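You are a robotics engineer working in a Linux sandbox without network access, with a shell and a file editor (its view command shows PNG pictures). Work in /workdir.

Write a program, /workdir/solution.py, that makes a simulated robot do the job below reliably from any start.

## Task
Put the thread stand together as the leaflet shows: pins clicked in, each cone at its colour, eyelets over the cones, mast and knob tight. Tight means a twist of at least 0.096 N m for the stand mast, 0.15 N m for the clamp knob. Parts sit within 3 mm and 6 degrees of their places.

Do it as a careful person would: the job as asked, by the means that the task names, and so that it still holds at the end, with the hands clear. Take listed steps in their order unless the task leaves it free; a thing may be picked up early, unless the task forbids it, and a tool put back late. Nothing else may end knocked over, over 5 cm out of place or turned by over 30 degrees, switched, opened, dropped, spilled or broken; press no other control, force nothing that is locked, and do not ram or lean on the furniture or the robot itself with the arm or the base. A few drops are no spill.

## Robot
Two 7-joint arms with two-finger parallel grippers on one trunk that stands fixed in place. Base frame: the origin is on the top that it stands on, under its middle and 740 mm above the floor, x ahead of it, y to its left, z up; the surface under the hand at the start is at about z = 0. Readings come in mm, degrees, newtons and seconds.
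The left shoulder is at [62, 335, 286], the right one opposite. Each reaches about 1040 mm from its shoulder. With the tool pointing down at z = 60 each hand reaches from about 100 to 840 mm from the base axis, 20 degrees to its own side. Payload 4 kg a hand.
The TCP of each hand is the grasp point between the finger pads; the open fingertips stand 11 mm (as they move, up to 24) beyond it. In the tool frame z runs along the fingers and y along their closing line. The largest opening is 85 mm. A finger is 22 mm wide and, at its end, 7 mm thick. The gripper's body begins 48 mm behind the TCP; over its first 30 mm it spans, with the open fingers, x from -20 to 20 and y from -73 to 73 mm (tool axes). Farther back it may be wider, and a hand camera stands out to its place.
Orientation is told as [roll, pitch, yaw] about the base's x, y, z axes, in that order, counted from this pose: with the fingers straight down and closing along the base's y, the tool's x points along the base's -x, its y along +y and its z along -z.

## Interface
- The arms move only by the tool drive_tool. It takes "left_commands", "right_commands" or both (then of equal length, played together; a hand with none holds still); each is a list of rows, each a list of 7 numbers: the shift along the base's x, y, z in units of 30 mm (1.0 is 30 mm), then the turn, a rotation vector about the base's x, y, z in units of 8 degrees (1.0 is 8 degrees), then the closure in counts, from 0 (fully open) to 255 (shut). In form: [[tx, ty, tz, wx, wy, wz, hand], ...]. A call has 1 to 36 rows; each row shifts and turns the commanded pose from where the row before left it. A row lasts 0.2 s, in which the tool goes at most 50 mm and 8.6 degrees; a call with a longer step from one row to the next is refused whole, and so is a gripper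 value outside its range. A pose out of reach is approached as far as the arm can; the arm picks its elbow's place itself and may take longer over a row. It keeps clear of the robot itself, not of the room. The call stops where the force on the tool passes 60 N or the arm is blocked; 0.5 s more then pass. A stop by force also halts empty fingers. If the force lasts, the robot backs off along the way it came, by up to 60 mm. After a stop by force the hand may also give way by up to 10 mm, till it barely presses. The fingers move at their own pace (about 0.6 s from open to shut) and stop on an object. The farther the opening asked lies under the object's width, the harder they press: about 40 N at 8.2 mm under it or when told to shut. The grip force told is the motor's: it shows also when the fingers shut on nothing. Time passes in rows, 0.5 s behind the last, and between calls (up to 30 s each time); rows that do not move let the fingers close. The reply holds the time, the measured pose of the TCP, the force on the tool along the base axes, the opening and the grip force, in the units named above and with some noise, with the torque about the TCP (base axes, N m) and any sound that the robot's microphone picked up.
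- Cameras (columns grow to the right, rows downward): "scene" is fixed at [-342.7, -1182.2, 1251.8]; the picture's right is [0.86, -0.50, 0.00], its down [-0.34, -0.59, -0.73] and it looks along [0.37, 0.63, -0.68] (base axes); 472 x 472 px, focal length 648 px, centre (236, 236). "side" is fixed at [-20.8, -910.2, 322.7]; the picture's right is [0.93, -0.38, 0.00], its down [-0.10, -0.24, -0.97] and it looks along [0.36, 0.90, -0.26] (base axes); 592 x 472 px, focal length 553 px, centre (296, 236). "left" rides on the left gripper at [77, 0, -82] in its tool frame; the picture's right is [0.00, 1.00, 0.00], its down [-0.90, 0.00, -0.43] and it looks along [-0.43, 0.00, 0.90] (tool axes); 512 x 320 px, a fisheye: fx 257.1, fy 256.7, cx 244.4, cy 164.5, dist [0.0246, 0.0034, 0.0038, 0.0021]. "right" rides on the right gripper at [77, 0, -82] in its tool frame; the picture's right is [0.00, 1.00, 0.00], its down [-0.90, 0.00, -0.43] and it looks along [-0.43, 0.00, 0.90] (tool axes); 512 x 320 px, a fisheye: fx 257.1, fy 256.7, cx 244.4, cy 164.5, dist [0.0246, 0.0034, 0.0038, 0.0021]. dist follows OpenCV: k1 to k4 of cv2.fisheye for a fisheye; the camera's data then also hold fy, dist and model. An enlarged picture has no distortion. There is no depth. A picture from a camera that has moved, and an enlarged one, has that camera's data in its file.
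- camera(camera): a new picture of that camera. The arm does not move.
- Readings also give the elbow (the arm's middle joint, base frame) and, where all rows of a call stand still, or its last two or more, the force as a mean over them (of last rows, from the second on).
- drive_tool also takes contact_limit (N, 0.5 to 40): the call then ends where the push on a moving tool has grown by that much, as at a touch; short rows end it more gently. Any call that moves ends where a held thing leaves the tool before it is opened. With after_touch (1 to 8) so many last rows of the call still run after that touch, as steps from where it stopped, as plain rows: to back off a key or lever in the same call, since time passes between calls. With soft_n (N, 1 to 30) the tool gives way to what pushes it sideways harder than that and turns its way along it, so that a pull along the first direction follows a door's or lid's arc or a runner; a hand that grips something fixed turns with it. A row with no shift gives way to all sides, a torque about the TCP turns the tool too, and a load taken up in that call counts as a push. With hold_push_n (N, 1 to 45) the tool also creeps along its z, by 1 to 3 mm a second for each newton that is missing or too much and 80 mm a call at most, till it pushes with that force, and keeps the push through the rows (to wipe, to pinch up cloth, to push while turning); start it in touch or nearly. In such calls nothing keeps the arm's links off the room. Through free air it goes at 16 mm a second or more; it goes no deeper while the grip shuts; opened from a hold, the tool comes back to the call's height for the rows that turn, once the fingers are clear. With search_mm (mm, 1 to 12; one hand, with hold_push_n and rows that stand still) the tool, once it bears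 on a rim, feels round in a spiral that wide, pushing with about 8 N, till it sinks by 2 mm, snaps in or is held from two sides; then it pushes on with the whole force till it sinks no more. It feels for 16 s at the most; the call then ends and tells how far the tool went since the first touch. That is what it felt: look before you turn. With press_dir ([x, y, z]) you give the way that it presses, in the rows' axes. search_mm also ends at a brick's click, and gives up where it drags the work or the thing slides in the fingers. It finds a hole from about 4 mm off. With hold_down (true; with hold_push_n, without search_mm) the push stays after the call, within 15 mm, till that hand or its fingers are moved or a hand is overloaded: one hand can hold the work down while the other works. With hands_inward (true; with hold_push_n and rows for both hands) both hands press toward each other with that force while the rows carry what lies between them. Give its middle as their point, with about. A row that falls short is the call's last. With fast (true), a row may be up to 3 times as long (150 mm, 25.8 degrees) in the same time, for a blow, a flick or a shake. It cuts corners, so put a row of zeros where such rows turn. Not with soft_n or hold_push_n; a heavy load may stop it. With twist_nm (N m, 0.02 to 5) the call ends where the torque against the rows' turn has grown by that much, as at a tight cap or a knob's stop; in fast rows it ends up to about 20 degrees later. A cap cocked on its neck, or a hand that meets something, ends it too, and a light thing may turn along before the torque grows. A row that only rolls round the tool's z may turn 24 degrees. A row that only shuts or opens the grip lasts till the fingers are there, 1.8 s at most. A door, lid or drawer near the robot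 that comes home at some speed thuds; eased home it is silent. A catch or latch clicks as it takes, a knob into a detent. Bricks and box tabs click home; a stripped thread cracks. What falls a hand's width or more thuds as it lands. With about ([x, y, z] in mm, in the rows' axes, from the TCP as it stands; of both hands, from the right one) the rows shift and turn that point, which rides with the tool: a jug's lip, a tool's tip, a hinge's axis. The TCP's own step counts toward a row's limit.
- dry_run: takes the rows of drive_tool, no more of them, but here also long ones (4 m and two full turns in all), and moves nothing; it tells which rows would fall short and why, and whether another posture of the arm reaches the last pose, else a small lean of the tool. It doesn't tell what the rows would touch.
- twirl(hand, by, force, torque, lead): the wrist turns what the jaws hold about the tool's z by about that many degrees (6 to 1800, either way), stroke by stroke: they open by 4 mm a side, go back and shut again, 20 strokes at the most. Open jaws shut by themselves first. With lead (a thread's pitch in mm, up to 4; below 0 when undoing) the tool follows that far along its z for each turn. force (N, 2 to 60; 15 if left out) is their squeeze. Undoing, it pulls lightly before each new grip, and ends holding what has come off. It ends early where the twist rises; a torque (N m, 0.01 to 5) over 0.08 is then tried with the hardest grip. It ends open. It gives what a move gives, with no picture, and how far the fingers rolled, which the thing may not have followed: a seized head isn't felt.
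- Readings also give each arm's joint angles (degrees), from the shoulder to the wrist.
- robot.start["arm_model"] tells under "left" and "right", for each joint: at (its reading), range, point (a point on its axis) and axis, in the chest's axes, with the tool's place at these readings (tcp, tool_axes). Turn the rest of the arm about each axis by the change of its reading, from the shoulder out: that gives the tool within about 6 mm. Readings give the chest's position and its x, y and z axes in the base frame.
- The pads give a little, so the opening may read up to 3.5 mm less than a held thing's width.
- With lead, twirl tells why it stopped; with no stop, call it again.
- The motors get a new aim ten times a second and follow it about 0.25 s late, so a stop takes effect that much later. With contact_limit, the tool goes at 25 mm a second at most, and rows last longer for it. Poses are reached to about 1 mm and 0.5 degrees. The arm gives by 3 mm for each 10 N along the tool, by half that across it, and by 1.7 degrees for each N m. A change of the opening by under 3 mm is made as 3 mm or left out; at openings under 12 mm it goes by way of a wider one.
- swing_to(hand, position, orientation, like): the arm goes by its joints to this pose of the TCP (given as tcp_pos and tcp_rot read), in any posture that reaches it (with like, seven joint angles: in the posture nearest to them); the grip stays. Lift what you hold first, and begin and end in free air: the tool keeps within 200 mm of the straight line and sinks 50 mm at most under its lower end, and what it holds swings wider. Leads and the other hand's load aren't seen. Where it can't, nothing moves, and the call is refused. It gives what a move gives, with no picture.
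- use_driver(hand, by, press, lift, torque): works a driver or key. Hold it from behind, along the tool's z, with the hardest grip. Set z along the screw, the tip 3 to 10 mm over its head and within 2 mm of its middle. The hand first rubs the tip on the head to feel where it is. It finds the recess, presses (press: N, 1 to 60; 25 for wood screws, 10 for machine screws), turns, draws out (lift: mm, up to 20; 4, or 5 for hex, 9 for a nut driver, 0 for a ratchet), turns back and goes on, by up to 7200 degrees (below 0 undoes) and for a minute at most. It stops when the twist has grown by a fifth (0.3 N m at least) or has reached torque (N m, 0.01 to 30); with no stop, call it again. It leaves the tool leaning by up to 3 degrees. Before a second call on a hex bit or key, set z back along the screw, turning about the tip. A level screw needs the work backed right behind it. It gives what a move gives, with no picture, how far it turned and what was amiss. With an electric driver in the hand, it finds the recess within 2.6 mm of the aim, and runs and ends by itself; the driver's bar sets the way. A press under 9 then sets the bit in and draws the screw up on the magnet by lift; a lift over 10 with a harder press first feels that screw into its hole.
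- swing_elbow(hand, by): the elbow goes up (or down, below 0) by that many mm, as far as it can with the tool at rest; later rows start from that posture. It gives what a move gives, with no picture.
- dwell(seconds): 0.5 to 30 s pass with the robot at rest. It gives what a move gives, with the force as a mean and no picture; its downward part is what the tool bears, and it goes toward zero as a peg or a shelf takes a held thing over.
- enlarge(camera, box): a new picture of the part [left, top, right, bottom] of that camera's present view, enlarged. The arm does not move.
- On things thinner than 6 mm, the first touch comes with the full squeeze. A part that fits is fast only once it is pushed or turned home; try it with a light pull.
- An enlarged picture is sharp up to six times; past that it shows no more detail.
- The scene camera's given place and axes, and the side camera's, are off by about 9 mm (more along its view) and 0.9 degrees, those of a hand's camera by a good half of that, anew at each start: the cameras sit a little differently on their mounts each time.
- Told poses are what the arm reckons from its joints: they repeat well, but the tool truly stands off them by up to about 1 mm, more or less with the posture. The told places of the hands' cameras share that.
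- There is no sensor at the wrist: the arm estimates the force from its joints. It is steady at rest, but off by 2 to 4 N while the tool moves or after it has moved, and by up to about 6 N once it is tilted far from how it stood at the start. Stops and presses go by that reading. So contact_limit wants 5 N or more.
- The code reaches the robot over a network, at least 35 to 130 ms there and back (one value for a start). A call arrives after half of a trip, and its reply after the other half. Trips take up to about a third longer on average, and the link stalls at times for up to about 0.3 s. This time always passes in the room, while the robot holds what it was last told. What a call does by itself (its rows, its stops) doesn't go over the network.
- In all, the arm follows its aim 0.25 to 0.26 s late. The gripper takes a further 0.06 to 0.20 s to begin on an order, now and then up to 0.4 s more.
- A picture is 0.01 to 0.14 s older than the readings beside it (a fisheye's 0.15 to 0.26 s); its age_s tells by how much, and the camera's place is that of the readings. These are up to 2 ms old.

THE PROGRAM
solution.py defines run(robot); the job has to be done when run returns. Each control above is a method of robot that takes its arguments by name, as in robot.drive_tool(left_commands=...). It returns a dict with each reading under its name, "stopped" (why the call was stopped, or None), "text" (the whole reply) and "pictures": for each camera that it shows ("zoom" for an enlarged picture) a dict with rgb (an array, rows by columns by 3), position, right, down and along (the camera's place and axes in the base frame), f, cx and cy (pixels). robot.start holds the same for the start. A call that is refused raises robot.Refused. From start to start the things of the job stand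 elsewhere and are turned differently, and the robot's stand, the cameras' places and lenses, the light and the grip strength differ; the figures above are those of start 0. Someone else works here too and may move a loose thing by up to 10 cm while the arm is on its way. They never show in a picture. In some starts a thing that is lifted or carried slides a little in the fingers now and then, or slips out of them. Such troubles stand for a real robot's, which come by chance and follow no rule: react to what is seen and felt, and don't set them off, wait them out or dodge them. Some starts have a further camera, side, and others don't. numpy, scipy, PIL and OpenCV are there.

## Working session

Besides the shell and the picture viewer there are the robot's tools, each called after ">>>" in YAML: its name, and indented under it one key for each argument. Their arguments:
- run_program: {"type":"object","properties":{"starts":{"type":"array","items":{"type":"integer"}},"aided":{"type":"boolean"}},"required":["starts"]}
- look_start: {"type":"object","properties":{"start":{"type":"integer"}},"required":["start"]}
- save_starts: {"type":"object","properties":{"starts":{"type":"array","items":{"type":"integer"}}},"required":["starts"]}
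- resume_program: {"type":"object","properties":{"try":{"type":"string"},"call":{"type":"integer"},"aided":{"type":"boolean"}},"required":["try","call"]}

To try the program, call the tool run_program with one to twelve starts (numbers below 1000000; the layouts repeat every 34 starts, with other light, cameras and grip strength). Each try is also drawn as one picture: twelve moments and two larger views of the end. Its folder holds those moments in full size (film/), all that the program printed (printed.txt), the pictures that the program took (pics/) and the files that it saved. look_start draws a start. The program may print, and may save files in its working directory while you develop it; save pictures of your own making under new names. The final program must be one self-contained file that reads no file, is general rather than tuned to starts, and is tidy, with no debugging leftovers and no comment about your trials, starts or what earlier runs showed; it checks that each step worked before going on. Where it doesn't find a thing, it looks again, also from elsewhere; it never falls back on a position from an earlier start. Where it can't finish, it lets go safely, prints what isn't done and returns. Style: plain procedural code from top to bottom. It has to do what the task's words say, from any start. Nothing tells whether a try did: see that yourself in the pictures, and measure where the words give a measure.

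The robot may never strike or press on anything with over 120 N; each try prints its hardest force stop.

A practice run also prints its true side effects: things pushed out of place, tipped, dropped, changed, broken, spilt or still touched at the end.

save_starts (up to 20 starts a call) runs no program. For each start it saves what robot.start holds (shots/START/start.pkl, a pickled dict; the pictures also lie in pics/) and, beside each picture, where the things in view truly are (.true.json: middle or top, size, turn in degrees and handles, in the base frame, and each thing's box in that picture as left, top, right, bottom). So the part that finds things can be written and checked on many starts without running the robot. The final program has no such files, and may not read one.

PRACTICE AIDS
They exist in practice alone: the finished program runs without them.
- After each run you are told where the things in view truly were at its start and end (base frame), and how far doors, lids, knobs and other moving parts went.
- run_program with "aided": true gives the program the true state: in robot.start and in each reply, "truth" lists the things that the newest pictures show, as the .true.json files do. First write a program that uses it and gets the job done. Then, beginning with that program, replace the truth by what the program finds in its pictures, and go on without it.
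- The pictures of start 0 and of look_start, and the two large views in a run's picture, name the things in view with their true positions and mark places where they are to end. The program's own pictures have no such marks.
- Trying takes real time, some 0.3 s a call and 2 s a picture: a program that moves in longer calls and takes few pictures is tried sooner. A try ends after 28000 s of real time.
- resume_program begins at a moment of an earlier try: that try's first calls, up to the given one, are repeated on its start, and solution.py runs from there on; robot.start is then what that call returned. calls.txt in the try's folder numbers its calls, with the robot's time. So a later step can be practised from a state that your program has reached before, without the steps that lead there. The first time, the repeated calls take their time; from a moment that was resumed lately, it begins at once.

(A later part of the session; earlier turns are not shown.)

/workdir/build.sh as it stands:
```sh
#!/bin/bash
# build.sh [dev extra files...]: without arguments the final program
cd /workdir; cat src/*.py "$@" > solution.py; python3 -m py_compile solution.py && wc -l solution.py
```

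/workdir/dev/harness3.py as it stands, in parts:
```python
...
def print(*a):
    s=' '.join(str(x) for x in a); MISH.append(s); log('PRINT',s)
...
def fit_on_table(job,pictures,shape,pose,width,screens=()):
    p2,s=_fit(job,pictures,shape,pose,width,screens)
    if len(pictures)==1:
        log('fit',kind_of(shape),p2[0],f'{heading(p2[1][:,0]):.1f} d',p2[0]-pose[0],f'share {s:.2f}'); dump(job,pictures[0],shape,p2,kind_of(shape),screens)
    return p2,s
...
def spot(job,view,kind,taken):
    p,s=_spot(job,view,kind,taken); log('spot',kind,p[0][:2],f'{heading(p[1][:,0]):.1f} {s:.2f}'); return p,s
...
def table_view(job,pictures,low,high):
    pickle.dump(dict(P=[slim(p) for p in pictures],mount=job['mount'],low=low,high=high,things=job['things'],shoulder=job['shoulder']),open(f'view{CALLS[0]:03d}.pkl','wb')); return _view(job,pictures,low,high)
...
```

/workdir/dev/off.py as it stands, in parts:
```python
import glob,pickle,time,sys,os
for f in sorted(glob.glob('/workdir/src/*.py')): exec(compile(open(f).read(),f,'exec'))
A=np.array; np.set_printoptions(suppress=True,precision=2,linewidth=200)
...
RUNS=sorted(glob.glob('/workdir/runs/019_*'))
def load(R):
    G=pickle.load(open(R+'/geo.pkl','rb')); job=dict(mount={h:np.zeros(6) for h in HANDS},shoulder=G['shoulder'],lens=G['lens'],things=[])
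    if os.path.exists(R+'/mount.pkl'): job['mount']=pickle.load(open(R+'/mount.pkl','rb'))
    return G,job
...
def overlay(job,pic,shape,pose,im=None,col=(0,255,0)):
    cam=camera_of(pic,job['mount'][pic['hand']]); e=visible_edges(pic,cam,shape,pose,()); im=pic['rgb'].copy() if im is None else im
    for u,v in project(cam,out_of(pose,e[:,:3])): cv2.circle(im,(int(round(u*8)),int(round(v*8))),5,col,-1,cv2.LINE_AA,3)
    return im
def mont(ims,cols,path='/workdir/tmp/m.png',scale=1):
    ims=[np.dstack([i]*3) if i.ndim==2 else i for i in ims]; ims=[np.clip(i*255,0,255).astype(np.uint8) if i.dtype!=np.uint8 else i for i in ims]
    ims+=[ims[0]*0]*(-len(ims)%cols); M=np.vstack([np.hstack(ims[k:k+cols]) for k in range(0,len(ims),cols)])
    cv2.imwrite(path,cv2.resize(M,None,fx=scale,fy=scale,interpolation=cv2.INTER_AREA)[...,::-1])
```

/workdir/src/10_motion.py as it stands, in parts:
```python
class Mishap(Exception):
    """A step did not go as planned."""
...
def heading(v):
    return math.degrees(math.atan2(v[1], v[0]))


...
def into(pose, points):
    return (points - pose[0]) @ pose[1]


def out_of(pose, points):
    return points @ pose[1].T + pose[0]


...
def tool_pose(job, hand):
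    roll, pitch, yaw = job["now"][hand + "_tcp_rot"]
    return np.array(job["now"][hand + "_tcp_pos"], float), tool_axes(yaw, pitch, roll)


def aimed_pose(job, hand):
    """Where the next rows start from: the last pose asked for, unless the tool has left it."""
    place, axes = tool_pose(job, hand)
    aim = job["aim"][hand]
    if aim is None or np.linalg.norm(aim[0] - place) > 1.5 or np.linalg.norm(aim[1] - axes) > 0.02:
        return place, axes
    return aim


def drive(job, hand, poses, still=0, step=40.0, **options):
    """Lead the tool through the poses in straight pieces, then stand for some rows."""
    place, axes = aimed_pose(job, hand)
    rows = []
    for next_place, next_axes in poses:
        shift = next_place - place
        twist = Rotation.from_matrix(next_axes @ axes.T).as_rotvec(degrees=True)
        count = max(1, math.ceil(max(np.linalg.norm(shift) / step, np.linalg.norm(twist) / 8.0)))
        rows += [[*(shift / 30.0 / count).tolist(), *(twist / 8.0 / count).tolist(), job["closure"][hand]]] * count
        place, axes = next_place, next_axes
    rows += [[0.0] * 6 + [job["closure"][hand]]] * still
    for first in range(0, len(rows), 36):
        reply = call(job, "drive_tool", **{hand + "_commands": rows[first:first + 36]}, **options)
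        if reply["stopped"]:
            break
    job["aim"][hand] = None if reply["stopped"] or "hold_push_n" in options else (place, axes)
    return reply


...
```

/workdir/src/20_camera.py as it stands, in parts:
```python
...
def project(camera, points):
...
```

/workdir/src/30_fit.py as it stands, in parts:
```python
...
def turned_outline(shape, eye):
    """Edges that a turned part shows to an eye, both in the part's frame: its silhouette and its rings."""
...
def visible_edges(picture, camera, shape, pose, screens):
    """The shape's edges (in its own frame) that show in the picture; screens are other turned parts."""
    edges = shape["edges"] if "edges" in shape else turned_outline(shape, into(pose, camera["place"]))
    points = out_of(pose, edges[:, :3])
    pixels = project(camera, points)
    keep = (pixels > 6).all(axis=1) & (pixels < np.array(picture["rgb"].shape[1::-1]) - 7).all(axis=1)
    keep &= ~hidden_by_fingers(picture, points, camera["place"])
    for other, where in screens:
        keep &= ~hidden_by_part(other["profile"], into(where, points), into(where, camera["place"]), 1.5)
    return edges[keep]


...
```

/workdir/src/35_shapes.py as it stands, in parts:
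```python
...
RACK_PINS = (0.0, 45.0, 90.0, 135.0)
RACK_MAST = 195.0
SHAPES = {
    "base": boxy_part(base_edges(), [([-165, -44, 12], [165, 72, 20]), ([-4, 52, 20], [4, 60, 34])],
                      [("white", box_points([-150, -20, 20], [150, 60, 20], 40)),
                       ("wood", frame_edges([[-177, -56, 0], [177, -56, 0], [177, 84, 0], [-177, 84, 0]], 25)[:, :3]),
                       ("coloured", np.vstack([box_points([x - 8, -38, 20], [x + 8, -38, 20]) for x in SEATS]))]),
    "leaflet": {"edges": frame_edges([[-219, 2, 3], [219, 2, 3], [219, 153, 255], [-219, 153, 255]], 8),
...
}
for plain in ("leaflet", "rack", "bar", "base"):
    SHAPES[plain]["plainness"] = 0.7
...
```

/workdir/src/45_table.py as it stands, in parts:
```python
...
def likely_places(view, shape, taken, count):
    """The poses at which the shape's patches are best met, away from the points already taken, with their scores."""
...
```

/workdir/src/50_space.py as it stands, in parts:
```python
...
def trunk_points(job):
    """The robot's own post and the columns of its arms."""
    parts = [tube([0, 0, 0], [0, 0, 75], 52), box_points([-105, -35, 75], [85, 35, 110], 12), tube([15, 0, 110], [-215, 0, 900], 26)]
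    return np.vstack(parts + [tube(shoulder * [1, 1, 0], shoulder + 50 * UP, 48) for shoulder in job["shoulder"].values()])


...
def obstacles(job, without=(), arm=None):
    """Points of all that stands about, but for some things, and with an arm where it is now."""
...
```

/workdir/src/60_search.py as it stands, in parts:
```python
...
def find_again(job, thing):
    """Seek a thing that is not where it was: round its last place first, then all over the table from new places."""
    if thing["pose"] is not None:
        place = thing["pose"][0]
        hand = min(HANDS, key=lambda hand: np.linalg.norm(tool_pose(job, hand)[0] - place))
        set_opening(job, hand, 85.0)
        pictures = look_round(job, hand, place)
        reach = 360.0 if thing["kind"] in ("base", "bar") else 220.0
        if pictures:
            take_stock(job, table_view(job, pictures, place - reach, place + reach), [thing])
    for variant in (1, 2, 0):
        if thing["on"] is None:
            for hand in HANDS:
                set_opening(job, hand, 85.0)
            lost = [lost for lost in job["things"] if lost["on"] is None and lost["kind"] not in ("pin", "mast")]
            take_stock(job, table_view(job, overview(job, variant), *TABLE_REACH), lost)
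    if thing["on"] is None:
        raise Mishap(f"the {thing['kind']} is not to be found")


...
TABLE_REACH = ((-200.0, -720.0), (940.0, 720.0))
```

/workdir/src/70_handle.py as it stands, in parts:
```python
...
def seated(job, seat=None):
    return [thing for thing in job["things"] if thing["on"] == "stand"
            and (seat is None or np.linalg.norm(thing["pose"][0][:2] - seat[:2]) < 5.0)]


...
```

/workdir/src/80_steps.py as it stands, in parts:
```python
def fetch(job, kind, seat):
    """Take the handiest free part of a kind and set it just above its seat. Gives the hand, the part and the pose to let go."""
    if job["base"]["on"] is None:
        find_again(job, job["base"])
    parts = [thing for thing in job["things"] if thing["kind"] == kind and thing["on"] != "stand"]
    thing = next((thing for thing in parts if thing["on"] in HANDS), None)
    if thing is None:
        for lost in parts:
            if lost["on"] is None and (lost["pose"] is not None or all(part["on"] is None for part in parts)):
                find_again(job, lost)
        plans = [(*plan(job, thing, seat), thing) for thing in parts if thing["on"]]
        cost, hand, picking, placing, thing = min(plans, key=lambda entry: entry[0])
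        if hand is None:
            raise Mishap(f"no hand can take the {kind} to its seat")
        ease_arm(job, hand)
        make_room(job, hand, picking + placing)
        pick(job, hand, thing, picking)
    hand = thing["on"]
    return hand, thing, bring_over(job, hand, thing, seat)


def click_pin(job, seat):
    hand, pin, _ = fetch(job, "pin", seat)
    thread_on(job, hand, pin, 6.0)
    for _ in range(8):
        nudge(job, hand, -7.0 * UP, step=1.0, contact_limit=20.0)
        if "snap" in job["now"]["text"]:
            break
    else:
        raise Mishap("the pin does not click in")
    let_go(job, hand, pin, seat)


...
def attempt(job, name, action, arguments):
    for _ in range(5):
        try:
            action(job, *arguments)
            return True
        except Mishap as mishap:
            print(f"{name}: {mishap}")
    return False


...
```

>>> run_program:
  starts: [2,9]
  aided: true

```text
start 2: the program ran to its end; ended at 119 s after 67 calls; force stops 0; side effects: none; picture: runs/020_start2/film.png
truly, at the start (base frame, mm): stand base middle [335.0, 80.0, 17.0], turned -90.0 degrees; felt pad middle [290.0, -293.0, 5.0], turned -124.0 degrees; cone insert middle [204.0, 188.0, 22.0], turned -39.0 degrees; thread cone middle [366.0, 535.0, 54.0], turned 103.0 degrees; felt pad middle [625.0, -297.0, 5.0], turned 156.0 degrees; cone insert middle [154.0, 277.0, 22.0], turned 62.0 degrees; thread cone middle [366.0, 306.0, 54.0], turned 84.0 degrees; felt pad middle [354.0, -183.0, 5.0], turned -168.0 degrees; cone insert middle [196.0, 123.0, 22.0], turned -46.0 degrees; thread cone middle [163.0, 434.0, 54.0], turned -14.0 degrees; felt pad middle [285.0, -439.0, 5.0], turned -68.0 degrees; cone insert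 middle [280.0, 294.0, 22.0], turned 51.0 degrees; thread cone middle [476.0, 302.0, 54.0], turned 166.0 degrees; guide bar middle [470.0, 108.0, 5.0], turned -87.0 degrees; spool pin middle [495.0, -110.0, 56.0], turned 0.0 degrees; spool pin middle [495.0, -155.0, 56.0], turned 0.0 degrees
truly, at the end (base frame, mm): stand base middle [335.0, 80.0, 17.0], turned -90.0 degrees; felt pad middle [290.0, -293.0, 5.0], turned -124.0 degrees; cone insert middle [204.0, 188.0, 22.0], turned -39.0 degrees; thread cone middle [366.0, 535.0, 54.0], turned 103.0 degrees; felt pad middle [625.0, -297.0, 5.0], turned 156.0 degrees; cone insert middle [154.0, 277.0, 22.0], turned 62.0 degrees; thread cone middle [366.0, 306.0, 54.0], turned 84.0 degrees; felt pad middle [354.0, -183.0, 5.0], turned -168.0 degrees; cone insert middle [196.0, 123.0, 22.0], turned -46.0 degrees; thread cone middle [163.0, 434.0, 54.0], turned -14.0 degrees; felt pad middle [285.0, -439.0, 5.0], turned -68.0 degrees; cone insert middle [280.0, 294.0, 22.0], turned 51.0 degrees; thread cone middle [476.0, 302.0, 54.0], turned 166.0 degrees; guide bar middle [470.0, 108.0, 5.0], turned -87.0 degrees; spool pin middle [495.0, -110.0, 56.0], turned 0.0 degrees; spool pin middle [495.0, -155.0, 56.0], turned 0.0 degrees
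the pin at the red mark: the pin is not where it was; laces
    scores = np.array([match(view, shape, yaw) for yaw in yaws])
                       ~~~~~^^^^^^^^^^^^^^^^^^
  File "solution.py", line 554, in match
    return score ** (1.0 / len(shape["patches"]))
                     ~~~~^~~~~~~~~~~~~~~~~~~~~~~
ZeroDivisionError: float division by zero
 real 90

start 9: the program ran to its end; ended at 340 s after 133 calls; force stops 0; side effects: ts pin0 is still touched; ts pin1 is still touched; picture: runs/020_start9/film.png
truly, at the start (base frame, mm): stand base middle [287.0, -20.0, 17.0], turned -107.0 degrees; felt pad middle [358.0, -272.0, 5.0], turned -139.0 degrees; cone insert middle [354.0, 414.0, 22.0], turned 32.0 degrees; thread cone middle [589.0, 383.0, 54.0], turned 39.0 degrees; felt pad middle [228.0, -254.0, 5.0], turned -73.0 degrees; cone insert middle [449.0, 155.0, 22.0], turned 5.0 degrees; thread cone middle [379.0, 247.0, 54.0], turned 13.0 degrees; felt pad middle [279.0, -378.0, 5.0], turned -7.0 degrees; cone insert middle [105.0, 164.0, 22.0], turned -120.0 degrees; thread cone middle [210.0, 471.0, 54.0], turned -77.0 degrees; felt pad middle [599.0, -370.0, 5.0], turned 107.0 degrees; cone insert middle [218.0, 320.0, 22.0], turned 113.0 degrees; thread cone middle [469.0, 314.0, 54.0], turned -119.0 degrees; guide bar middle [489.0, -14.0, 5.0], turned -84.0 degrees; spool pin middle [495.0, -210.0, 56.0], turned 0.0 degrees; spool pin middle [495.0, -255.0, 56.0], turned 0.0 degrees
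truly, at the end (base frame, mm): stand base middle [319.0, -50.0, 17.0], turned -121.0 degrees; felt pad middle [358.0, -272.0, 5.0], turned -139.0 degrees; cone insert middle [354.0, 414.0, 22.0], turned 32.0 degrees; thread cone middle [589.0, 383.0, 54.0], turned 39.0 degrees; felt pad middle [228.0, -254.0, 5.0], turned -73.0 degrees; cone insert middle [449.0, 155.0, 22.0], turned 5.0 degrees; thread cone middle [379.0, 247.0, 54.0], turned 13.0 degrees; felt pad middle [279.0, -378.0, 5.0], turned -7.0 degrees; cone insert middle [105.0, 164.0, 22.0], turned -120.0 degrees; thread cone middle [210.0, 471.0, 54.0], turned -77.0 degrees; felt pad middle [599.0, -370.0, 5.0], turned 107.0 degrees; cone insert middle [218.0, 320.0, 22.0], turned 113.0 degrees; thread cone middle [469.0, 314.0, 54.0], turned -119.0 degrees; guide bar middle [489.0, -14.0, 5.0], turned -84.0 degrees; spool pin middle [361.0, -328.0, 420.0], turned 14.0 degrees; spool pin middle [348.0, -328.0, 434.0], turned -75.0 degrees
the pin at the red mark: the right hand fell short; the pin at the red mark: the right hand fell short; the pin at the red mark: the pin does not go on; the pin at the red mark: the pin does not go on; the pin at the red mark: the pin does not go on; not done: the pin at the red mark real 342
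```

```bash
cd /workdir; grep -v spot runs/020_start2/log.txt | cut -c1-220 | head -30; echo; grep -v spot runs/020_start9/log.txt | cut -c1-260 | sed -n 8,50p
```

```text
[8 15] ===== the first look
[40 61] mount right 1 [-0.   0.5 -5.5 -0.4  0.1  0. ] [322.7  81.5   0. ] 0.03
[40 61] mount right 3 [-0.9  1.6 -4.9 -0.4  0.  -0.4] [320.6  81.4   0. ] 0.11
[40 61] mount right 7 [-0.5  0.7 -5.2 -0.6 -0.1 -0.2] [320.5  81.3   0. ] 0.23
[57 89] mount left 1 [  0.    0.7 -21.6   0.5   0.1   0. ] [320.6  80.4   0. ] 0.05
[57 89] mount left 3 [ -2.4   0.2 -21.6   0.4   0.2  -0.1] [321.9  81.8   0. ] 0.11
[57 89] mount left 8 [ -2.4   0.3 -21.6   0.5   0.2  -0. ] [321.8  81.7   0. ] 0.20
[57 89] ===== the pin at the red mark
[58 103] PICK pin right [ 509.8 -108.4    6. ] yaw,pitch [-105.   -0.]
[60 107] fit pin [ 501.8 -112.2    6. ] -92.2 d [-8.  -3.8  0. ] share 0.25
[60 107] PRINT the pin at the red mark: the pin is not where it was
[67 119] Traceback (most recent call last):
  File "solution.py", line 1359, in run
    try: (dev_run if 'dev_run' in globals() else _run)(robot)
         ~~~~~~~~~~~~~~~~~~~~~~~~~~~~~~~~~~~~~~~~~~~~~^^^^^^^
  File "solution.py", line 1290, in run
    if not attempt(job, name, action, arguments):
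           ~~~~~~~^^^^^^^^^^^^^^^^^^^^^^^^^^^^^^
  File "solution.py", line 1355, in attempt
    log('=====',name); pickle.dump({k:v for k,v in job.items() if k not in('robot','now')},open(f'job{CALLS[0]:03d}.pkl','wb')); return _attempt(job,name,action,arguments)
                                                                                                                                        ~~~~~~~~^^^^^^^^^^^^^^^^^^^^^^^^^^^
  File "solution.py", line 1277, in attempt
    action(job, *arguments)
    ~~~~~~^^^^^^^^^^^^^^^^^
  File "solution.py", line 1161, in click_pin
    hand, pin, _ = fetch(job, "pin", seat)
                   ~~~~~^^^^^^^^^^^^^^^^^^
  File "solution.py", line 1148, in fetch
    find_again(job, lost)
    ~~~~~~~~~~^^^^^^^^^^^

[58 90] ===== the pin at the red mark
[59 103] PICK pin right [ 495.2 -209.2    6. ] yaw,pitch [-90.  -0.]
[61 107] fit pin [ 494.4 -209.8    6. ] -89.9 d [-0.8 -0.5  0. ] share 0.71
[62 112]    drive r [ 493.  -209.1   92.8] [  0.2  -0.1 -90.3] F[-0.3  0.   1.5] op 27.5/0.0 q[-10, 41, -40, 102, 34, 49, 43] []
[63 112] fit pin [ 494.6 -209.8    6. ] -89.9 d [ 0.2 -0.1  0. ] share 0.66
[64 114]    drive r [ 494.6 -210.4   94.5] [  0.2  -0.1 -89.8] F[-0.7 -0.4  0.5] op 27.5/0.0 q[-10, 41, -40, 102, 34, 49, 44] []
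[67 118]   picked r [ 494.9 -210.3  196.5] [  0.2  -0.1 -89.8] F[ 0.  -2.5  1.1] op 8.1/31.5 q[-15, 33, -48, 94, 27, 64, 50] grip [ 0.7 -0.  88.5]
[68 118] TRUE lifted pin off in tool [-0.3 -0.2  0. ] tilt 0
[70 122] fit base [272.7 -15.7   0. ] -106.6 d [-0.6 -0.3  0. ] share 1.00
[72 123] fit ring [307.5  99.4  20. ] 0.0 d [0.4 0.  0. ] share 1.00
[73 124]   over r [307.1  98.3 114.6] [   0.1    0.  -121.3] F[-0.7 -0.6 -0.7] op 8.1/32.0 q[40, 41, -32, 91, 26, 54, -23]
[74 124] TRUE over pin off in tool [0.4 0.2 0.1] tilt 0
[75 127]    drive r [307.6  99.  100.8] [   0.2    0.  -121.3] F[-1.5 -1.2  5.1] op 8.1/31.9 q[40, 42, -32, 92, 26, 53, -23] []
[76 129]    drive r [307.7  99.2  97.4] [   0.2   -0.1 -121.3] F[-2.5 -2.9 10.8] op 8.1/31.4 q[40, 42, -31, 92, 27, 52, -23] []
[77 131]    drive r [307.8  99.2  93.4] [   0.2    0.1 -121.3] F[-2.2 -3.8 17.7] op 8.1/31.8 q[40, 43, -31, 92, 27, 51, -24] ['heard: snap']
[79 135] PRINT the pin at the red mark: the right hand fell short
[81 140]    swing r [ 379.6 -214.   430.7] [   0.3    0.  -159.8] F[-2.5  0.   0.8] op 22.4/0.1 q[13, 4, -7, 79, 0, 96, 0] []
[81 140] PICK pin right [ 495.2 -254.2    6. ] yaw,pitch [-90.  -0.]
[83 143] fit pin [ 494.6 -254.3    6. ] -89.9 d [-0.6 -0.1  0. ] share 0.74
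[84 148]    drive r [ 494.9 -253.9   92.6] [ -0.4   0.  -90.1] F[-0.7  0.1  1.6] op 27.5/0.1 q[1, 34, -11, 104, 9, 42, 71] []
[85 148] fit pin [ 494.4 -254.8    6. ] -89.9 d [-0.2 -0.5  0. ] share 0.67
[86 149]    drive r [ 495.  -253.8   92.9] [ -0.3   0.  -90.1] F[-0.6  0.   1.6] op 27.5/0.0 q[1, 34, -11, 104, 9, 42, 71] []
[89 154]   picked r [ 494.3 -255.6  196.9] [ -0.1   0.  -90.1] F[ 0.1 -2.4  0.6] op 8.1/32.0 q[0, 25, -14, 96, 6, 59, 73] grip [-1.  -0.  86.9]
[90 154] TRUE lifted pin off in tool [-0.4  0.  -0. ] tilt 0
[92 158] fit base [272.4 -15.2   0. ] -106.7 d [-0.2  0.5  0. ] share 1.00
[94 159] fit ring [307.5 100.1  20. ] 0.0 d [0.7 0.3 0. ] share 0.57
[95 161] PRINT the pin at the red mark: the right hand fell short
[97 162] fit base [277.6  -5.2   0. ] -107.6 d [ 5.1 10.   0. ] share 0.49
[99 164] fit ring [315.2 113.3  20. ] 0.0 d [1.3 4.1 0. ] share 0.62
[100 165]   over r [314.5 108.8 111.9] [  -0.2   -1.  -122.8] F[ -5.  -10.8   5.6] op 8.1/31.6 q[53, 39, -9, 88, 7, 53, -8]
[101 165] TRUE over pin off in tool [0.7 0.4 0. ] tilt 1
[102 167]    drive r [314.6 108.5 111.4] [  -0.3   -0.9 -122.8] F[-1.9 -1.   0.1] op 8.1/31.2 q[53, 39, -9, 88, 7, 53, -8] ['stopped in row 5 (right hand): the force on the tool changed by as much as was asked; the comma']
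[103 184]    drive r [322.7  98.4 106.7] [  -0.4   -0.7 -122.5] F[-3.5 -0.1  4.6] op 8.1/32.1 q[51, 39, -10, 90, 7, 51, -6] ['the right tool went since the first touch: [8.0, -10.6, -4.7]']
[104 185]    drive r [323.2  97.9 106.6] [   0.1   -0.6 -122.6] F[-0.7 -0.1  0.9] op 8.1/31.9 q[52, 39, -9, 90, 7, 51, -7] ['stopped in row 4 (right hand): the force on the tool changed by as much as was asked; the comma']
[105 202]    drive r [321.7  95.8 105.8] [  -0.2   -0.4 -121.3] F[-2.4  1.5  8.1] op 8.1/31.5 q[51, 38, -10, 91, 8, 51, -6] ['the right tool went since the first touch: [-2.4, -1.5, -0.9]']
[106 204]    drive r [321.6  94.9 105.8] [   0.1   -0.6 -121.4] F[-0.9  0.6  2. ] op 8.1/31.7 q[51, 38, -10, 91, 8, 51, -6] ['stopped in row 5 (right hand): the force on the tool changed by as much as was asked; the comma']
[107 221]    drive r [322.1  95.4 104.7] [   0.    -0.7 -121.4] F[-1.7  1.2  5.2] op 8.1/31.6 q[51, 39, -10, 91, 8, 51, -6] ['the right tool went since the first touch: [0.3, 0.4, -0.9]']
[107 221] PRINT the pin at the red mark: the pin does not go on
[109 223] fit base [278.9  -0.5   0. ] -107.7 d [1.3 4.7 0. ] share 0.97
[111 224] fit ring [315.7 114.7  20. ] 0.0 d [0.2 0.8 0. ] share 0.53
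[112 226]   over r [315.4 108.9 113. ] [  -0.3   -0.8 -123.1] F[ -7.  -12.    8.8] op 8.1/31.9 q[53, 39, -10, 88, 7, 53, -9]
[113 226] TRUE over pin off in tool [-1.7  0.9 -1.9] tilt 7
[114 227]    drive r [315.8 110.4 110.1] [  -0.5   -0.3 -123. ] F[-1.9 -1.1  1.6] op 8.1/32.0 q[52, 39, -10, 89, 7, 52, -9] ['stopped in row 6 (right hand): the force on the tool changed by as much as was asked; the comma']
```

```bash
cd /workdir && grep spot runs/020_start2/log.txt | head -8; ls runs/020_start2 | head -30; cat > dev/v1.py <<'E'
exec(open('/workdir/dev/off.py').read())
V=pickle.load(open(sys.argv[1],'rb')); job=dict(mount=V['mount'],shoulder=V['shoulder']); kind=sys.argv[2]; P=V['P']
v=table_view(job,P,V['low'],V['high']); sh=SHAPES[kind]
taken=np.vstack([trunk_points(job)]+[out_of(t['pose'],SHAPES[t['kind']]['solid']) for t in V['things'] if t['on']=='table' and t['kind']!=kind])
for pose,sc in likely_places(v,sh,taken,4):
    p,s=fit_on_table(job,P,sh,pose,9.0); print(pose[0],round(heading(pose[1][:,0]),1),round(sc,2),'->',p[0],round(heading(p[1][:,0]),1),round(s,2))
p,s=spot(job,v,kind,taken)
mont([overlay(job,q,sh,p) for q in P[-4:]],2)
E
python3 dev/v1.py runs/020_start2/view057.pkl rack
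```

```text
[25 37] spot base [325.3  84. ] -91.4 0.29
[25 37] spot leaflet [560.5 112.4] -88.0 0.58
[25 37] spot rack [ 500.9 -103.4] -89.9 0.41
[57 89] spot base [321.4  81.8] -89.9 0.76
[57 89] spot leaflet [556.7  94.4] -86.4 0.56
[57 89] spot rack [ 509.8 -108.4] -92.2 0.46
[57 89] spot bar [496.5 111.2] -86.8 0.75
[57 89] spot red cone [365.3 537.9] 0.0 0.78
calls.txt
film
film.png
job008.pkl
job057.pkl
log.txt
o060_pin.jpg
pics
printed.txt
solution.py
view025.pkl
view057.pkl
view067.pkl
[ 500. -108.    0.] -90.0 0.77 -> [ 509.79 -108.41    0.  ] -92.2 0.6
[ 560. -120.    0.] -108.0 0.7 -> [ 551.46 -114.99    0.  ] -104.8 0.42
[252.  20.   0.] -174.0 0.63 -> [254.93  30.35   0.  ] -171.9 0.13
[ 588. -132.    0.] -117.0 0.63 -> [ 578.34 -131.74    0.  ] -113.3 0.41
```

View /workdir/tmp/m.png

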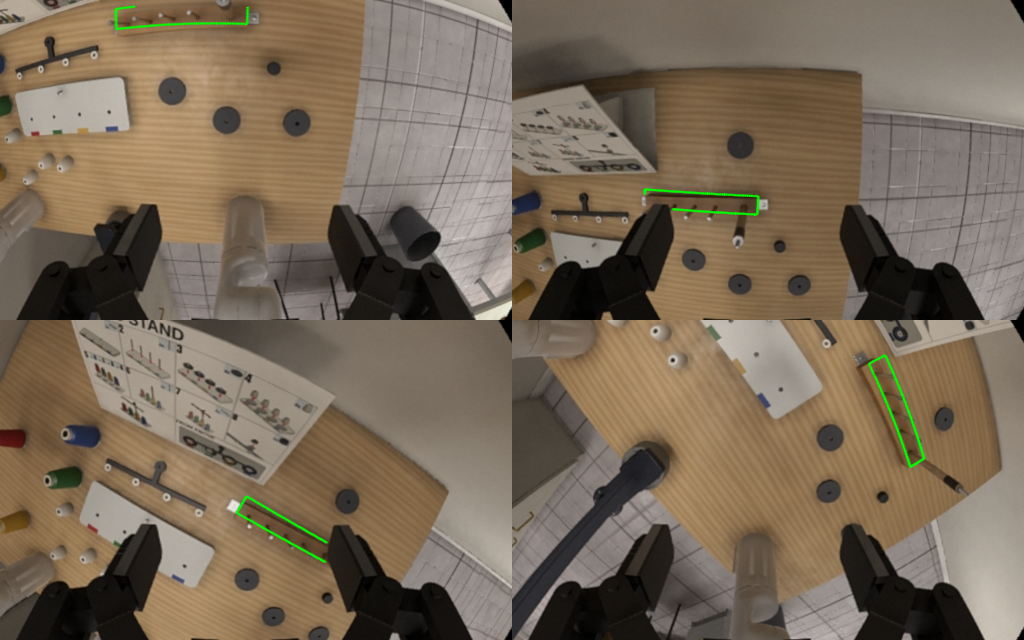

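```bash
cd /workdir && python3 - <<'E'
def sub(p,a,b,n=1):
    p='/workdir/src/'+p; s=open(p).read(); assert a in s,(p,a); open(p,'w').write(s.replace(a,b) if n==0 else s.replace(a,b,n))
sub('30_fit.py','''    points = out_of(pose, edges[:, :3])
    pixels = project(camera, points)
    keep =''','''    for kind, foot in shape.get("bears", ()):
        edges = np.vstack([edges, turned_outline(SHAPES[kind], into(pose, camera["place"]) - foot)[::2] + [*foot, 0, 0, 0]])
    points = out_of(pose, edges[:, :3])
    pixels = project(camera, points)
    keep =''')
sub('35_shapes.py','''for plain in''','''SHAPES["rack"]["bears"] = [("pin", np.array([x, 0, 6.0])) for x in RACK_PINS] + [("mast", np.array([RACK_MAST, 0, 6.0]))]
for plain in''')
sub('10_motion.py','''    """Where the next rows start from: the last pose asked for, unless the tool has left it."""
    place, axes = tool_pose(job, hand)
    aim = job["aim"][hand]
    if aim is None or np.linalg.norm(aim[0] - place) > 1.5 or np.linalg.norm(aim[1] - axes) > 0.02:
        return place, axes
    return aim
''','''    """Where the next rows start from: the last pose asked for, or after a stop the measured one."""
    return job["aim"][hand] or tool_pose(job, hand)
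''')
sub('10_motion.py','''    job["aim"][hand] = None if reply["stopped"] or "hold_push_n" in options else (place, axes)''','''    kept = not reply["stopped"] and "hold_push_n" not in options and "out of reach" not in reply["text"]
    job["aim"][hand] = (place, axes) if kept else None''')
sub('80_steps.py','step=1.0, contact_limit=20.0','step=1.0, contact_limit=40.0')
sub('80_steps.py','''    for _ in range(5):
        try:
            action(job, *arguments)
''','''    count = len(seated(job))
    for _ in range(5):
        try:
            if len(seated(job)) == count:
                action(job, *arguments)
''')
sub('60_search.py','''    if thing["pose"] is not None:
        place = thing["pose"][0]''','''    if thing["kind"] in ("pin", "mast"):
        raise Mishap(f"the {thing['kind']} is lost")
    if thing["pose"] is not None:
        place = thing["pose"][0]''')
sub('80_steps.py','''            if lost["on"] is None and (lost["pose"] is not None or all(part["on"] is None for part in parts)):''','''            if lost["on"] is None and (lost["pose"] is not None and kind != "pin" or all(part["on"] is None for part in parts)):''')
E
cat > dev/sub.py <<'E'
def sub(p,a,b,n=1):
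    p='/workdir/src/'+p if '/' not in p else '/workdir/'+p; s=open(p).read(); assert a in s,(p,a); open(p,'w').write(s.replace(a,b) if n==0 else s.replace(a,b,n))
def between(p,a,b,new):
    p='/workdir/src/'+p if '/' not in p else '/workdir/'+p; s=open(p).read(); i=s.index(a); j=s.index(b,i) if b else len(s); open(p,'w').write(s[:i]+new+s[j:])
E
python3 dev/v1.py runs/020_start2/view057.pkl rack; cat > dev/t8.py <<'E'
exec(open('/workdir/dev/off.py').read())
for R in RUNS:
    G,job=load(R); P=[p for p in G['D'] if p['tag']=='survey']; T,_=pickle.load(open(R+'/things.pkl','rb')); job['things']=T[:2]
    v=table_view(job,P,*TABLE_REACH); o=[]
    for pose,sc in likely_places(v,SHAPES['rack'],obstacles(job),4):
        p,s=fit_on_table(job,P,SHAPES['rack'],pose,9.0); o.append(f"{p[0][:2]} {heading(p[1][:,0]):.1f} {sc:.2f} {s:.2f}")
    print(R[-7:],[t['centre'][:2] for t in G['truth'] if 'pin' in t['name']][:1],' | '.join(o))
E
python3 dev/t8.py
```

```text
[ 500. -108.    0.] -90.0 0.77 -> [ 495.87 -109.16    0.  ] -90.0 0.74
[ 560. -120.    0.] -108.0 0.7 -> [ 550.54 -116.99    0.  ] -106.1 0.42
[252.  20.   0.] -174.0 0.63 -> [256.19  27.92   0.  ] -177.8 0.14
[ 588. -132.    0.] -117.0 0.63 -> [ 578.83 -127.84    0.  ] -115.1 0.42
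_start0 [[495.0, -210.0]] [ 494.9  -209.58] -89.9 0.74 0.65 | [ 566.22 -223.21] -111.4 0.63 0.41 | [785.41  53.17] -95.7 0.63 0.28 | [-35.74 121.69] -48.1 0.63 0.20
start15 [[445.0, -60.0]] [445.59 -60.97] -90.0 0.74 0.79 | [225.17  77.81] -147.5 0.68 0.21 | [193.91  55.31] -155.1 0.68 0.24 | [518.48 -75.19] -112.0 0.66 0.41
start29 [[495.0, -110.0]] [ 496.41 -109.69] -90.0 0.73 0.77 | [ 573.18 -125.7 ] -113.2 0.64 0.38 | [127.56 -22.76] 153.8 0.63 0.18 | [158.88  33.66] -152.8 0.63 0.19
start30 [[495.0, -310.0]] [ 494.47 -309.39] -90.0 0.81 0.76 | [ 520.33 -305.96] -147.2 0.67 0.23 | [ 535.94 -336.17] -156.4 0.64 0.30 | [ 395.83 -308.02] -62.7 0.63 0.28
start35 [[445.0, -160.0]] [ 447.06 -158.91] -90.2 0.79 0.75 | [228.78 248.14] 151.9 0.64 0.28 | [209.06 -42.63] 156.2 0.63 0.23 | [217.27  48.25] -155.3 0.63 0.21
_start5 [[240.0, -145.0]] [ 241.87 -146.98] 180.0 0.84 0.77 | [ 235.27 -194.55] 165.8 0.69 0.41 | [212.35 -51.61] -150.3 0.69 0.35 | [  27.21 -326.71] 80.2 0.69 0.32
start52 [[495.0, -210.0]] [ 494.37 -209.37] -89.9 0.78 0.78 | [ 420.78 -143.62] -23.7 0.61 0.34 | [ 495.86 -401.71] 62.5 0.60 0.37 | [ 59.67 620.13] -101.7 0.60 0.22
_start9 [[495.0, -210.0]] [ 494.92 -209.44] -90.1 0.77 0.77 | [ 494.6  -263.63] -89.8 0.69 0.39 | [189.41 -66.14] 152.2 0.67 0.17 | [203.63  45.14] -158.8 0.66 0.17
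```

```bash
cd /workdir && ./build.sh dev/harness3.py
```

```text
1365 solution.py
```

>>> run_program:
  starts: [2,9,35]
  aided: true

```text
start 2: the program ran to its end; ended at 424 s after 218 calls; force stops 0; side effects: none; picture: runs/021_start2/film.png
truly, at the start (base frame, mm): stand base middle [335.0, 80.0, 17.0], turned -90.0 degrees; felt pad middle [290.0, -293.0, 5.0], turned -124.0 degrees; cone insert middle [204.0, 188.0, 22.0], turned -39.0 degrees; thread cone middle [366.0, 535.0, 54.0], turned 103.0 degrees; felt pad middle [625.0, -297.0, 5.0], turned 156.0 degrees; cone insert middle [154.0, 277.0, 22.0], turned 62.0 degrees; thread cone middle [366.0, 306.0, 54.0], turned 84.0 degrees; felt pad middle [354.0, -183.0, 5.0], turned -168.0 degrees; cone insert middle [196.0, 123.0, 22.0], turned -46.0 degrees; thread cone middle [163.0, 434.0, 54.0], turned -14.0 degrees; felt pad middle [285.0, -439.0, 5.0], turned -68.0 degrees; cone insert middle [280.0, 294.0, 22.0], turned 51.0 degrees; thread cone middle [476.0, 302.0, 54.0], turned 166.0 degrees; guide bar middle [470.0, 108.0, 5.0], turned -87.0 degrees; spool pin middle [495.0, -110.0, 56.0], turned 0.0 degrees; spool pin middle [495.0, -155.0, 56.0], turned 0.0 degrees
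truly, at the end (base frame, mm): stand base middle [335.0, 80.0, 17.0], turned -90.0 degrees; felt pad middle [290.0, -293.0, 5.0], turned -124.0 degrees; cone insert middle [204.0, 188.0, 22.0], turned -39.0 degrees; thread cone middle [366.0, 535.0, 54.0], turned 103.0 degrees; felt pad middle [320.0, 201.0, 31.0], turned -145.0 degrees; cone insert middle [154.0, 277.0, 22.0], turned 62.0 degrees; thread cone middle [366.0, 306.0, 54.0], turned 84.0 degrees; felt pad middle [321.0, 121.0, 31.0], turned -138.0 degrees; cone insert middle [196.0, 123.0, 22.0], turned -46.0 degrees; thread cone middle [163.0, 434.0, 54.0], turned -14.0 degrees; felt pad middle [285.0, -439.0, 5.0], turned -68.0 degrees; cone insert middle [280.0, 294.0, 22.0], turned 51.0 degrees; thread cone middle [476.0, 302.0, 54.0], turned 166.0 degrees; guide bar middle [470.0, 108.0, 5.0], turned -87.0 degrees; spool pin middle [368.0, 201.0, 24.0], turned -89.0 degrees; spool pin middle [311.0, 74.0, 24.0], turned -11.0 degrees
the pad at the red mark: the pad does not go down; the pad at the green mark: the pad does not go down; the pad at the yellow mark: the left hand fell short; the pad at the yellow mark: the left hand fell short; the pad at the yellow mark: the left hand fell short; the pad at the yellow mark: the left hand fell short; the pad at the yellow mark: the left hand fell short; not done: the pad at the yellow mark; ^^^^^^^^^^^^^^^^^^^
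  File "solution.py", line 785, in travel
    lead(job, hand, route(job, hand, goal), still=1)
    ~~~~^^^^^^^^^^^^^^^^^^^^^^^^^^^^^^^^^^^^^^^^^^^^
  File "solution.py", line 776, in lead
    raise Mishap(f"the {hand} hand fell short")
<run_path>.Mishap: the left hand fell short
 real 413

start 9: the program ran to its end; ended at 258 s after 147 calls; force stops 0; side effects: ts pin0 is still touched; picture: runs/021_start9/film.png
truly, at the start (base frame, mm): stand base middle [287.0, -20.0, 17.0], turned -107.0 degrees; felt pad middle [358.0, -272.0, 5.0], turned -139.0 degrees; cone insert middle [354.0, 414.0, 22.0], turned 32.0 degrees; thread cone middle [589.0, 383.0, 54.0], turned 39.0 degrees; felt pad middle [228.0, -254.0, 5.0], turned -73.0 degrees; cone insert middle [449.0, 155.0, 22.0], turned 5.0 degrees; thread cone middle [379.0, 247.0, 54.0], turned 13.0 degrees; felt pad middle [279.0, -378.0, 5.0], turned -7.0 degrees; cone insert middle [105.0, 164.0, 22.0], turned -120.0 degrees; thread cone middle [210.0, 471.0, 54.0], turned -77.0 degrees; felt pad middle [599.0, -370.0, 5.0], turned 107.0 degrees; cone insert middle [218.0, 320.0, 22.0], turned 113.0 degrees; thread cone middle [469.0, 314.0, 54.0], turned -119.0 degrees; guide bar middle [489.0, -14.0, 5.0], turned -84.0 degrees; spool pin middle [495.0, -210.0, 56.0], turned 0.0 degrees; spool pin middle [495.0, -255.0, 56.0], turned 0.0 degrees
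truly, at the end (base frame, mm): stand base middle [284.0, -25.0, 17.0], turned -106.0 degrees; felt pad middle [358.0, -272.0, 5.0], turned -139.0 degrees; cone insert middle [354.0, 414.0, 22.0], turned 32.0 degrees; thread cone middle [589.0, 383.0, 54.0], turned 39.0 degrees; felt pad middle [228.0, -254.0, 5.0], turned -73.0 degrees; cone insert middle [449.0, 155.0, 22.0], turned 5.0 degrees; thread cone middle [379.0, 247.0, 54.0], turned 13.0 degrees; felt pad middle [279.0, -378.0, 5.0], turned -7.0 degrees; cone insert middle [105.0, 164.0, 22.0], turned -120.0 degrees; thread cone middle [210.0, 471.0, 54.0], turned -77.0 degrees; felt pad middle [599.0, -370.0, 5.0], turned 107.0 degrees; cone insert middle [218.0, 320.0, 22.0], turned 113.0 degrees; thread cone middle [469.0, 314.0, 54.0], turned -119.0 degrees; guide bar middle [489.0, -14.0, 5.0], turned -84.0 degrees; spool pin middle [345.0, -329.0, 469.0], turned -79.0 degrees; spool pin middle [495.0, -255.0, 56.0], turned 0.0 degrees
the pin at the red mark: the pin does not click in; the pin at the red mark: the pin does not click in; the pin at the red mark: the pin does not click in; the pin at the red mark: the pin does not click in; the pin at the red mark: the pin does not click in; not done: the pin at the red mark real 243

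start 35: the program ran to its end; ended at 229 s after 115 calls; force stops 0; side effects: none; picture: runs/021_start35/film.png
truly, at the start (base frame, mm): stand base middle [288.0, 71.0, 17.0], turned -90.0 degrees; felt pad middle [74.0, -197.0, 5.0], turned 18.0 degrees; cone insert middle [305.0, 367.0, 22.0], turned -55.0 degrees; thread cone middle [469.0, 471.0, 54.0], turned -38.0 degrees; felt pad middle [180.0, -327.0, 5.0], turned -16.0 degrees; cone insert middle [150.0, 93.0, 22.0], turned -27.0 degrees; thread cone middle [266.0, 293.0, 54.0], turned 8.0 degrees; felt pad middle [218.0, -211.0, 5.0], turned 3.0 degrees; cone insert middle [150.0, 1.0, 22.0], turned -178.0 degrees; thread cone middle [168.0, 283.0, 54.0], turned 26.0 degrees; felt pad middle [112.0, -79.0, 5.0], turned -171.0 degrees; cone insert middle [150.0, 374.0, 22.0], turned -102.0 degrees; thread cone middle [430.0, 311.0, 54.0], turned -108.0 degrees; guide bar middle [416.0, 30.0, 5.0], turned 84.0 degrees; spool pin middle [445.0, -160.0, 56.0], turned 0.0 degrees; spool pin middle [445.0, -205.0, 56.0], turned 0.0 degrees
truly, at the end (base frame, mm): stand base middle [288.0, 71.0, 17.0], turned -90.0 degrees; felt pad middle [74.0, -197.0, 5.0], turned 18.0 degrees; cone insert middle [305.0, 367.0, 22.0], turned -55.0 degrees; thread cone middle [469.0, 471.0, 54.0], turned -38.0 degrees; felt pad middle [180.0, -327.0, 5.0], turned -16.0 degrees; cone insert middle [150.0, 93.0, 22.0], turned -27.0 degrees; thread cone middle [266.0, 293.0, 54.0], turned 8.0 degrees; felt pad middle [218.0, -211.0, 5.0], turned 3.0 degrees; cone insert middle [150.0, 1.0, 22.0], turned -178.0 degrees; thread cone middle [168.0, 283.0, 54.0], turned 26.0 degrees; felt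 pad middle [112.0, -79.0, 5.0], turned -171.0 degrees; cone insert middle [150.0, 374.0, 22.0], turned -102.0 degrees; thread cone middle [430.0, 311.0, 54.0], turned -108.0 degrees; guide bar middle [416.0, 30.0, 5.0], turned 84.0 degrees; spool pin middle [445.0, -160.0, 56.0], turned 0.0 degrees; spool pin middle [443.0, -203.0, 56.0], turned 0.0 degrees
the pin at the red mark: the pin is not where it was; the pin at the red mark: the pin is not where it was; the pin at the yellow mark: the pin is lost; the pin at the yellow mark: the pin is lost; the pin at the yellow mark: the pin is lost; the pin at the yellow mark: the pin is lost; the pin at the yellow mark: the pin is lost; not done: the pin at the yellow mark real 208
```

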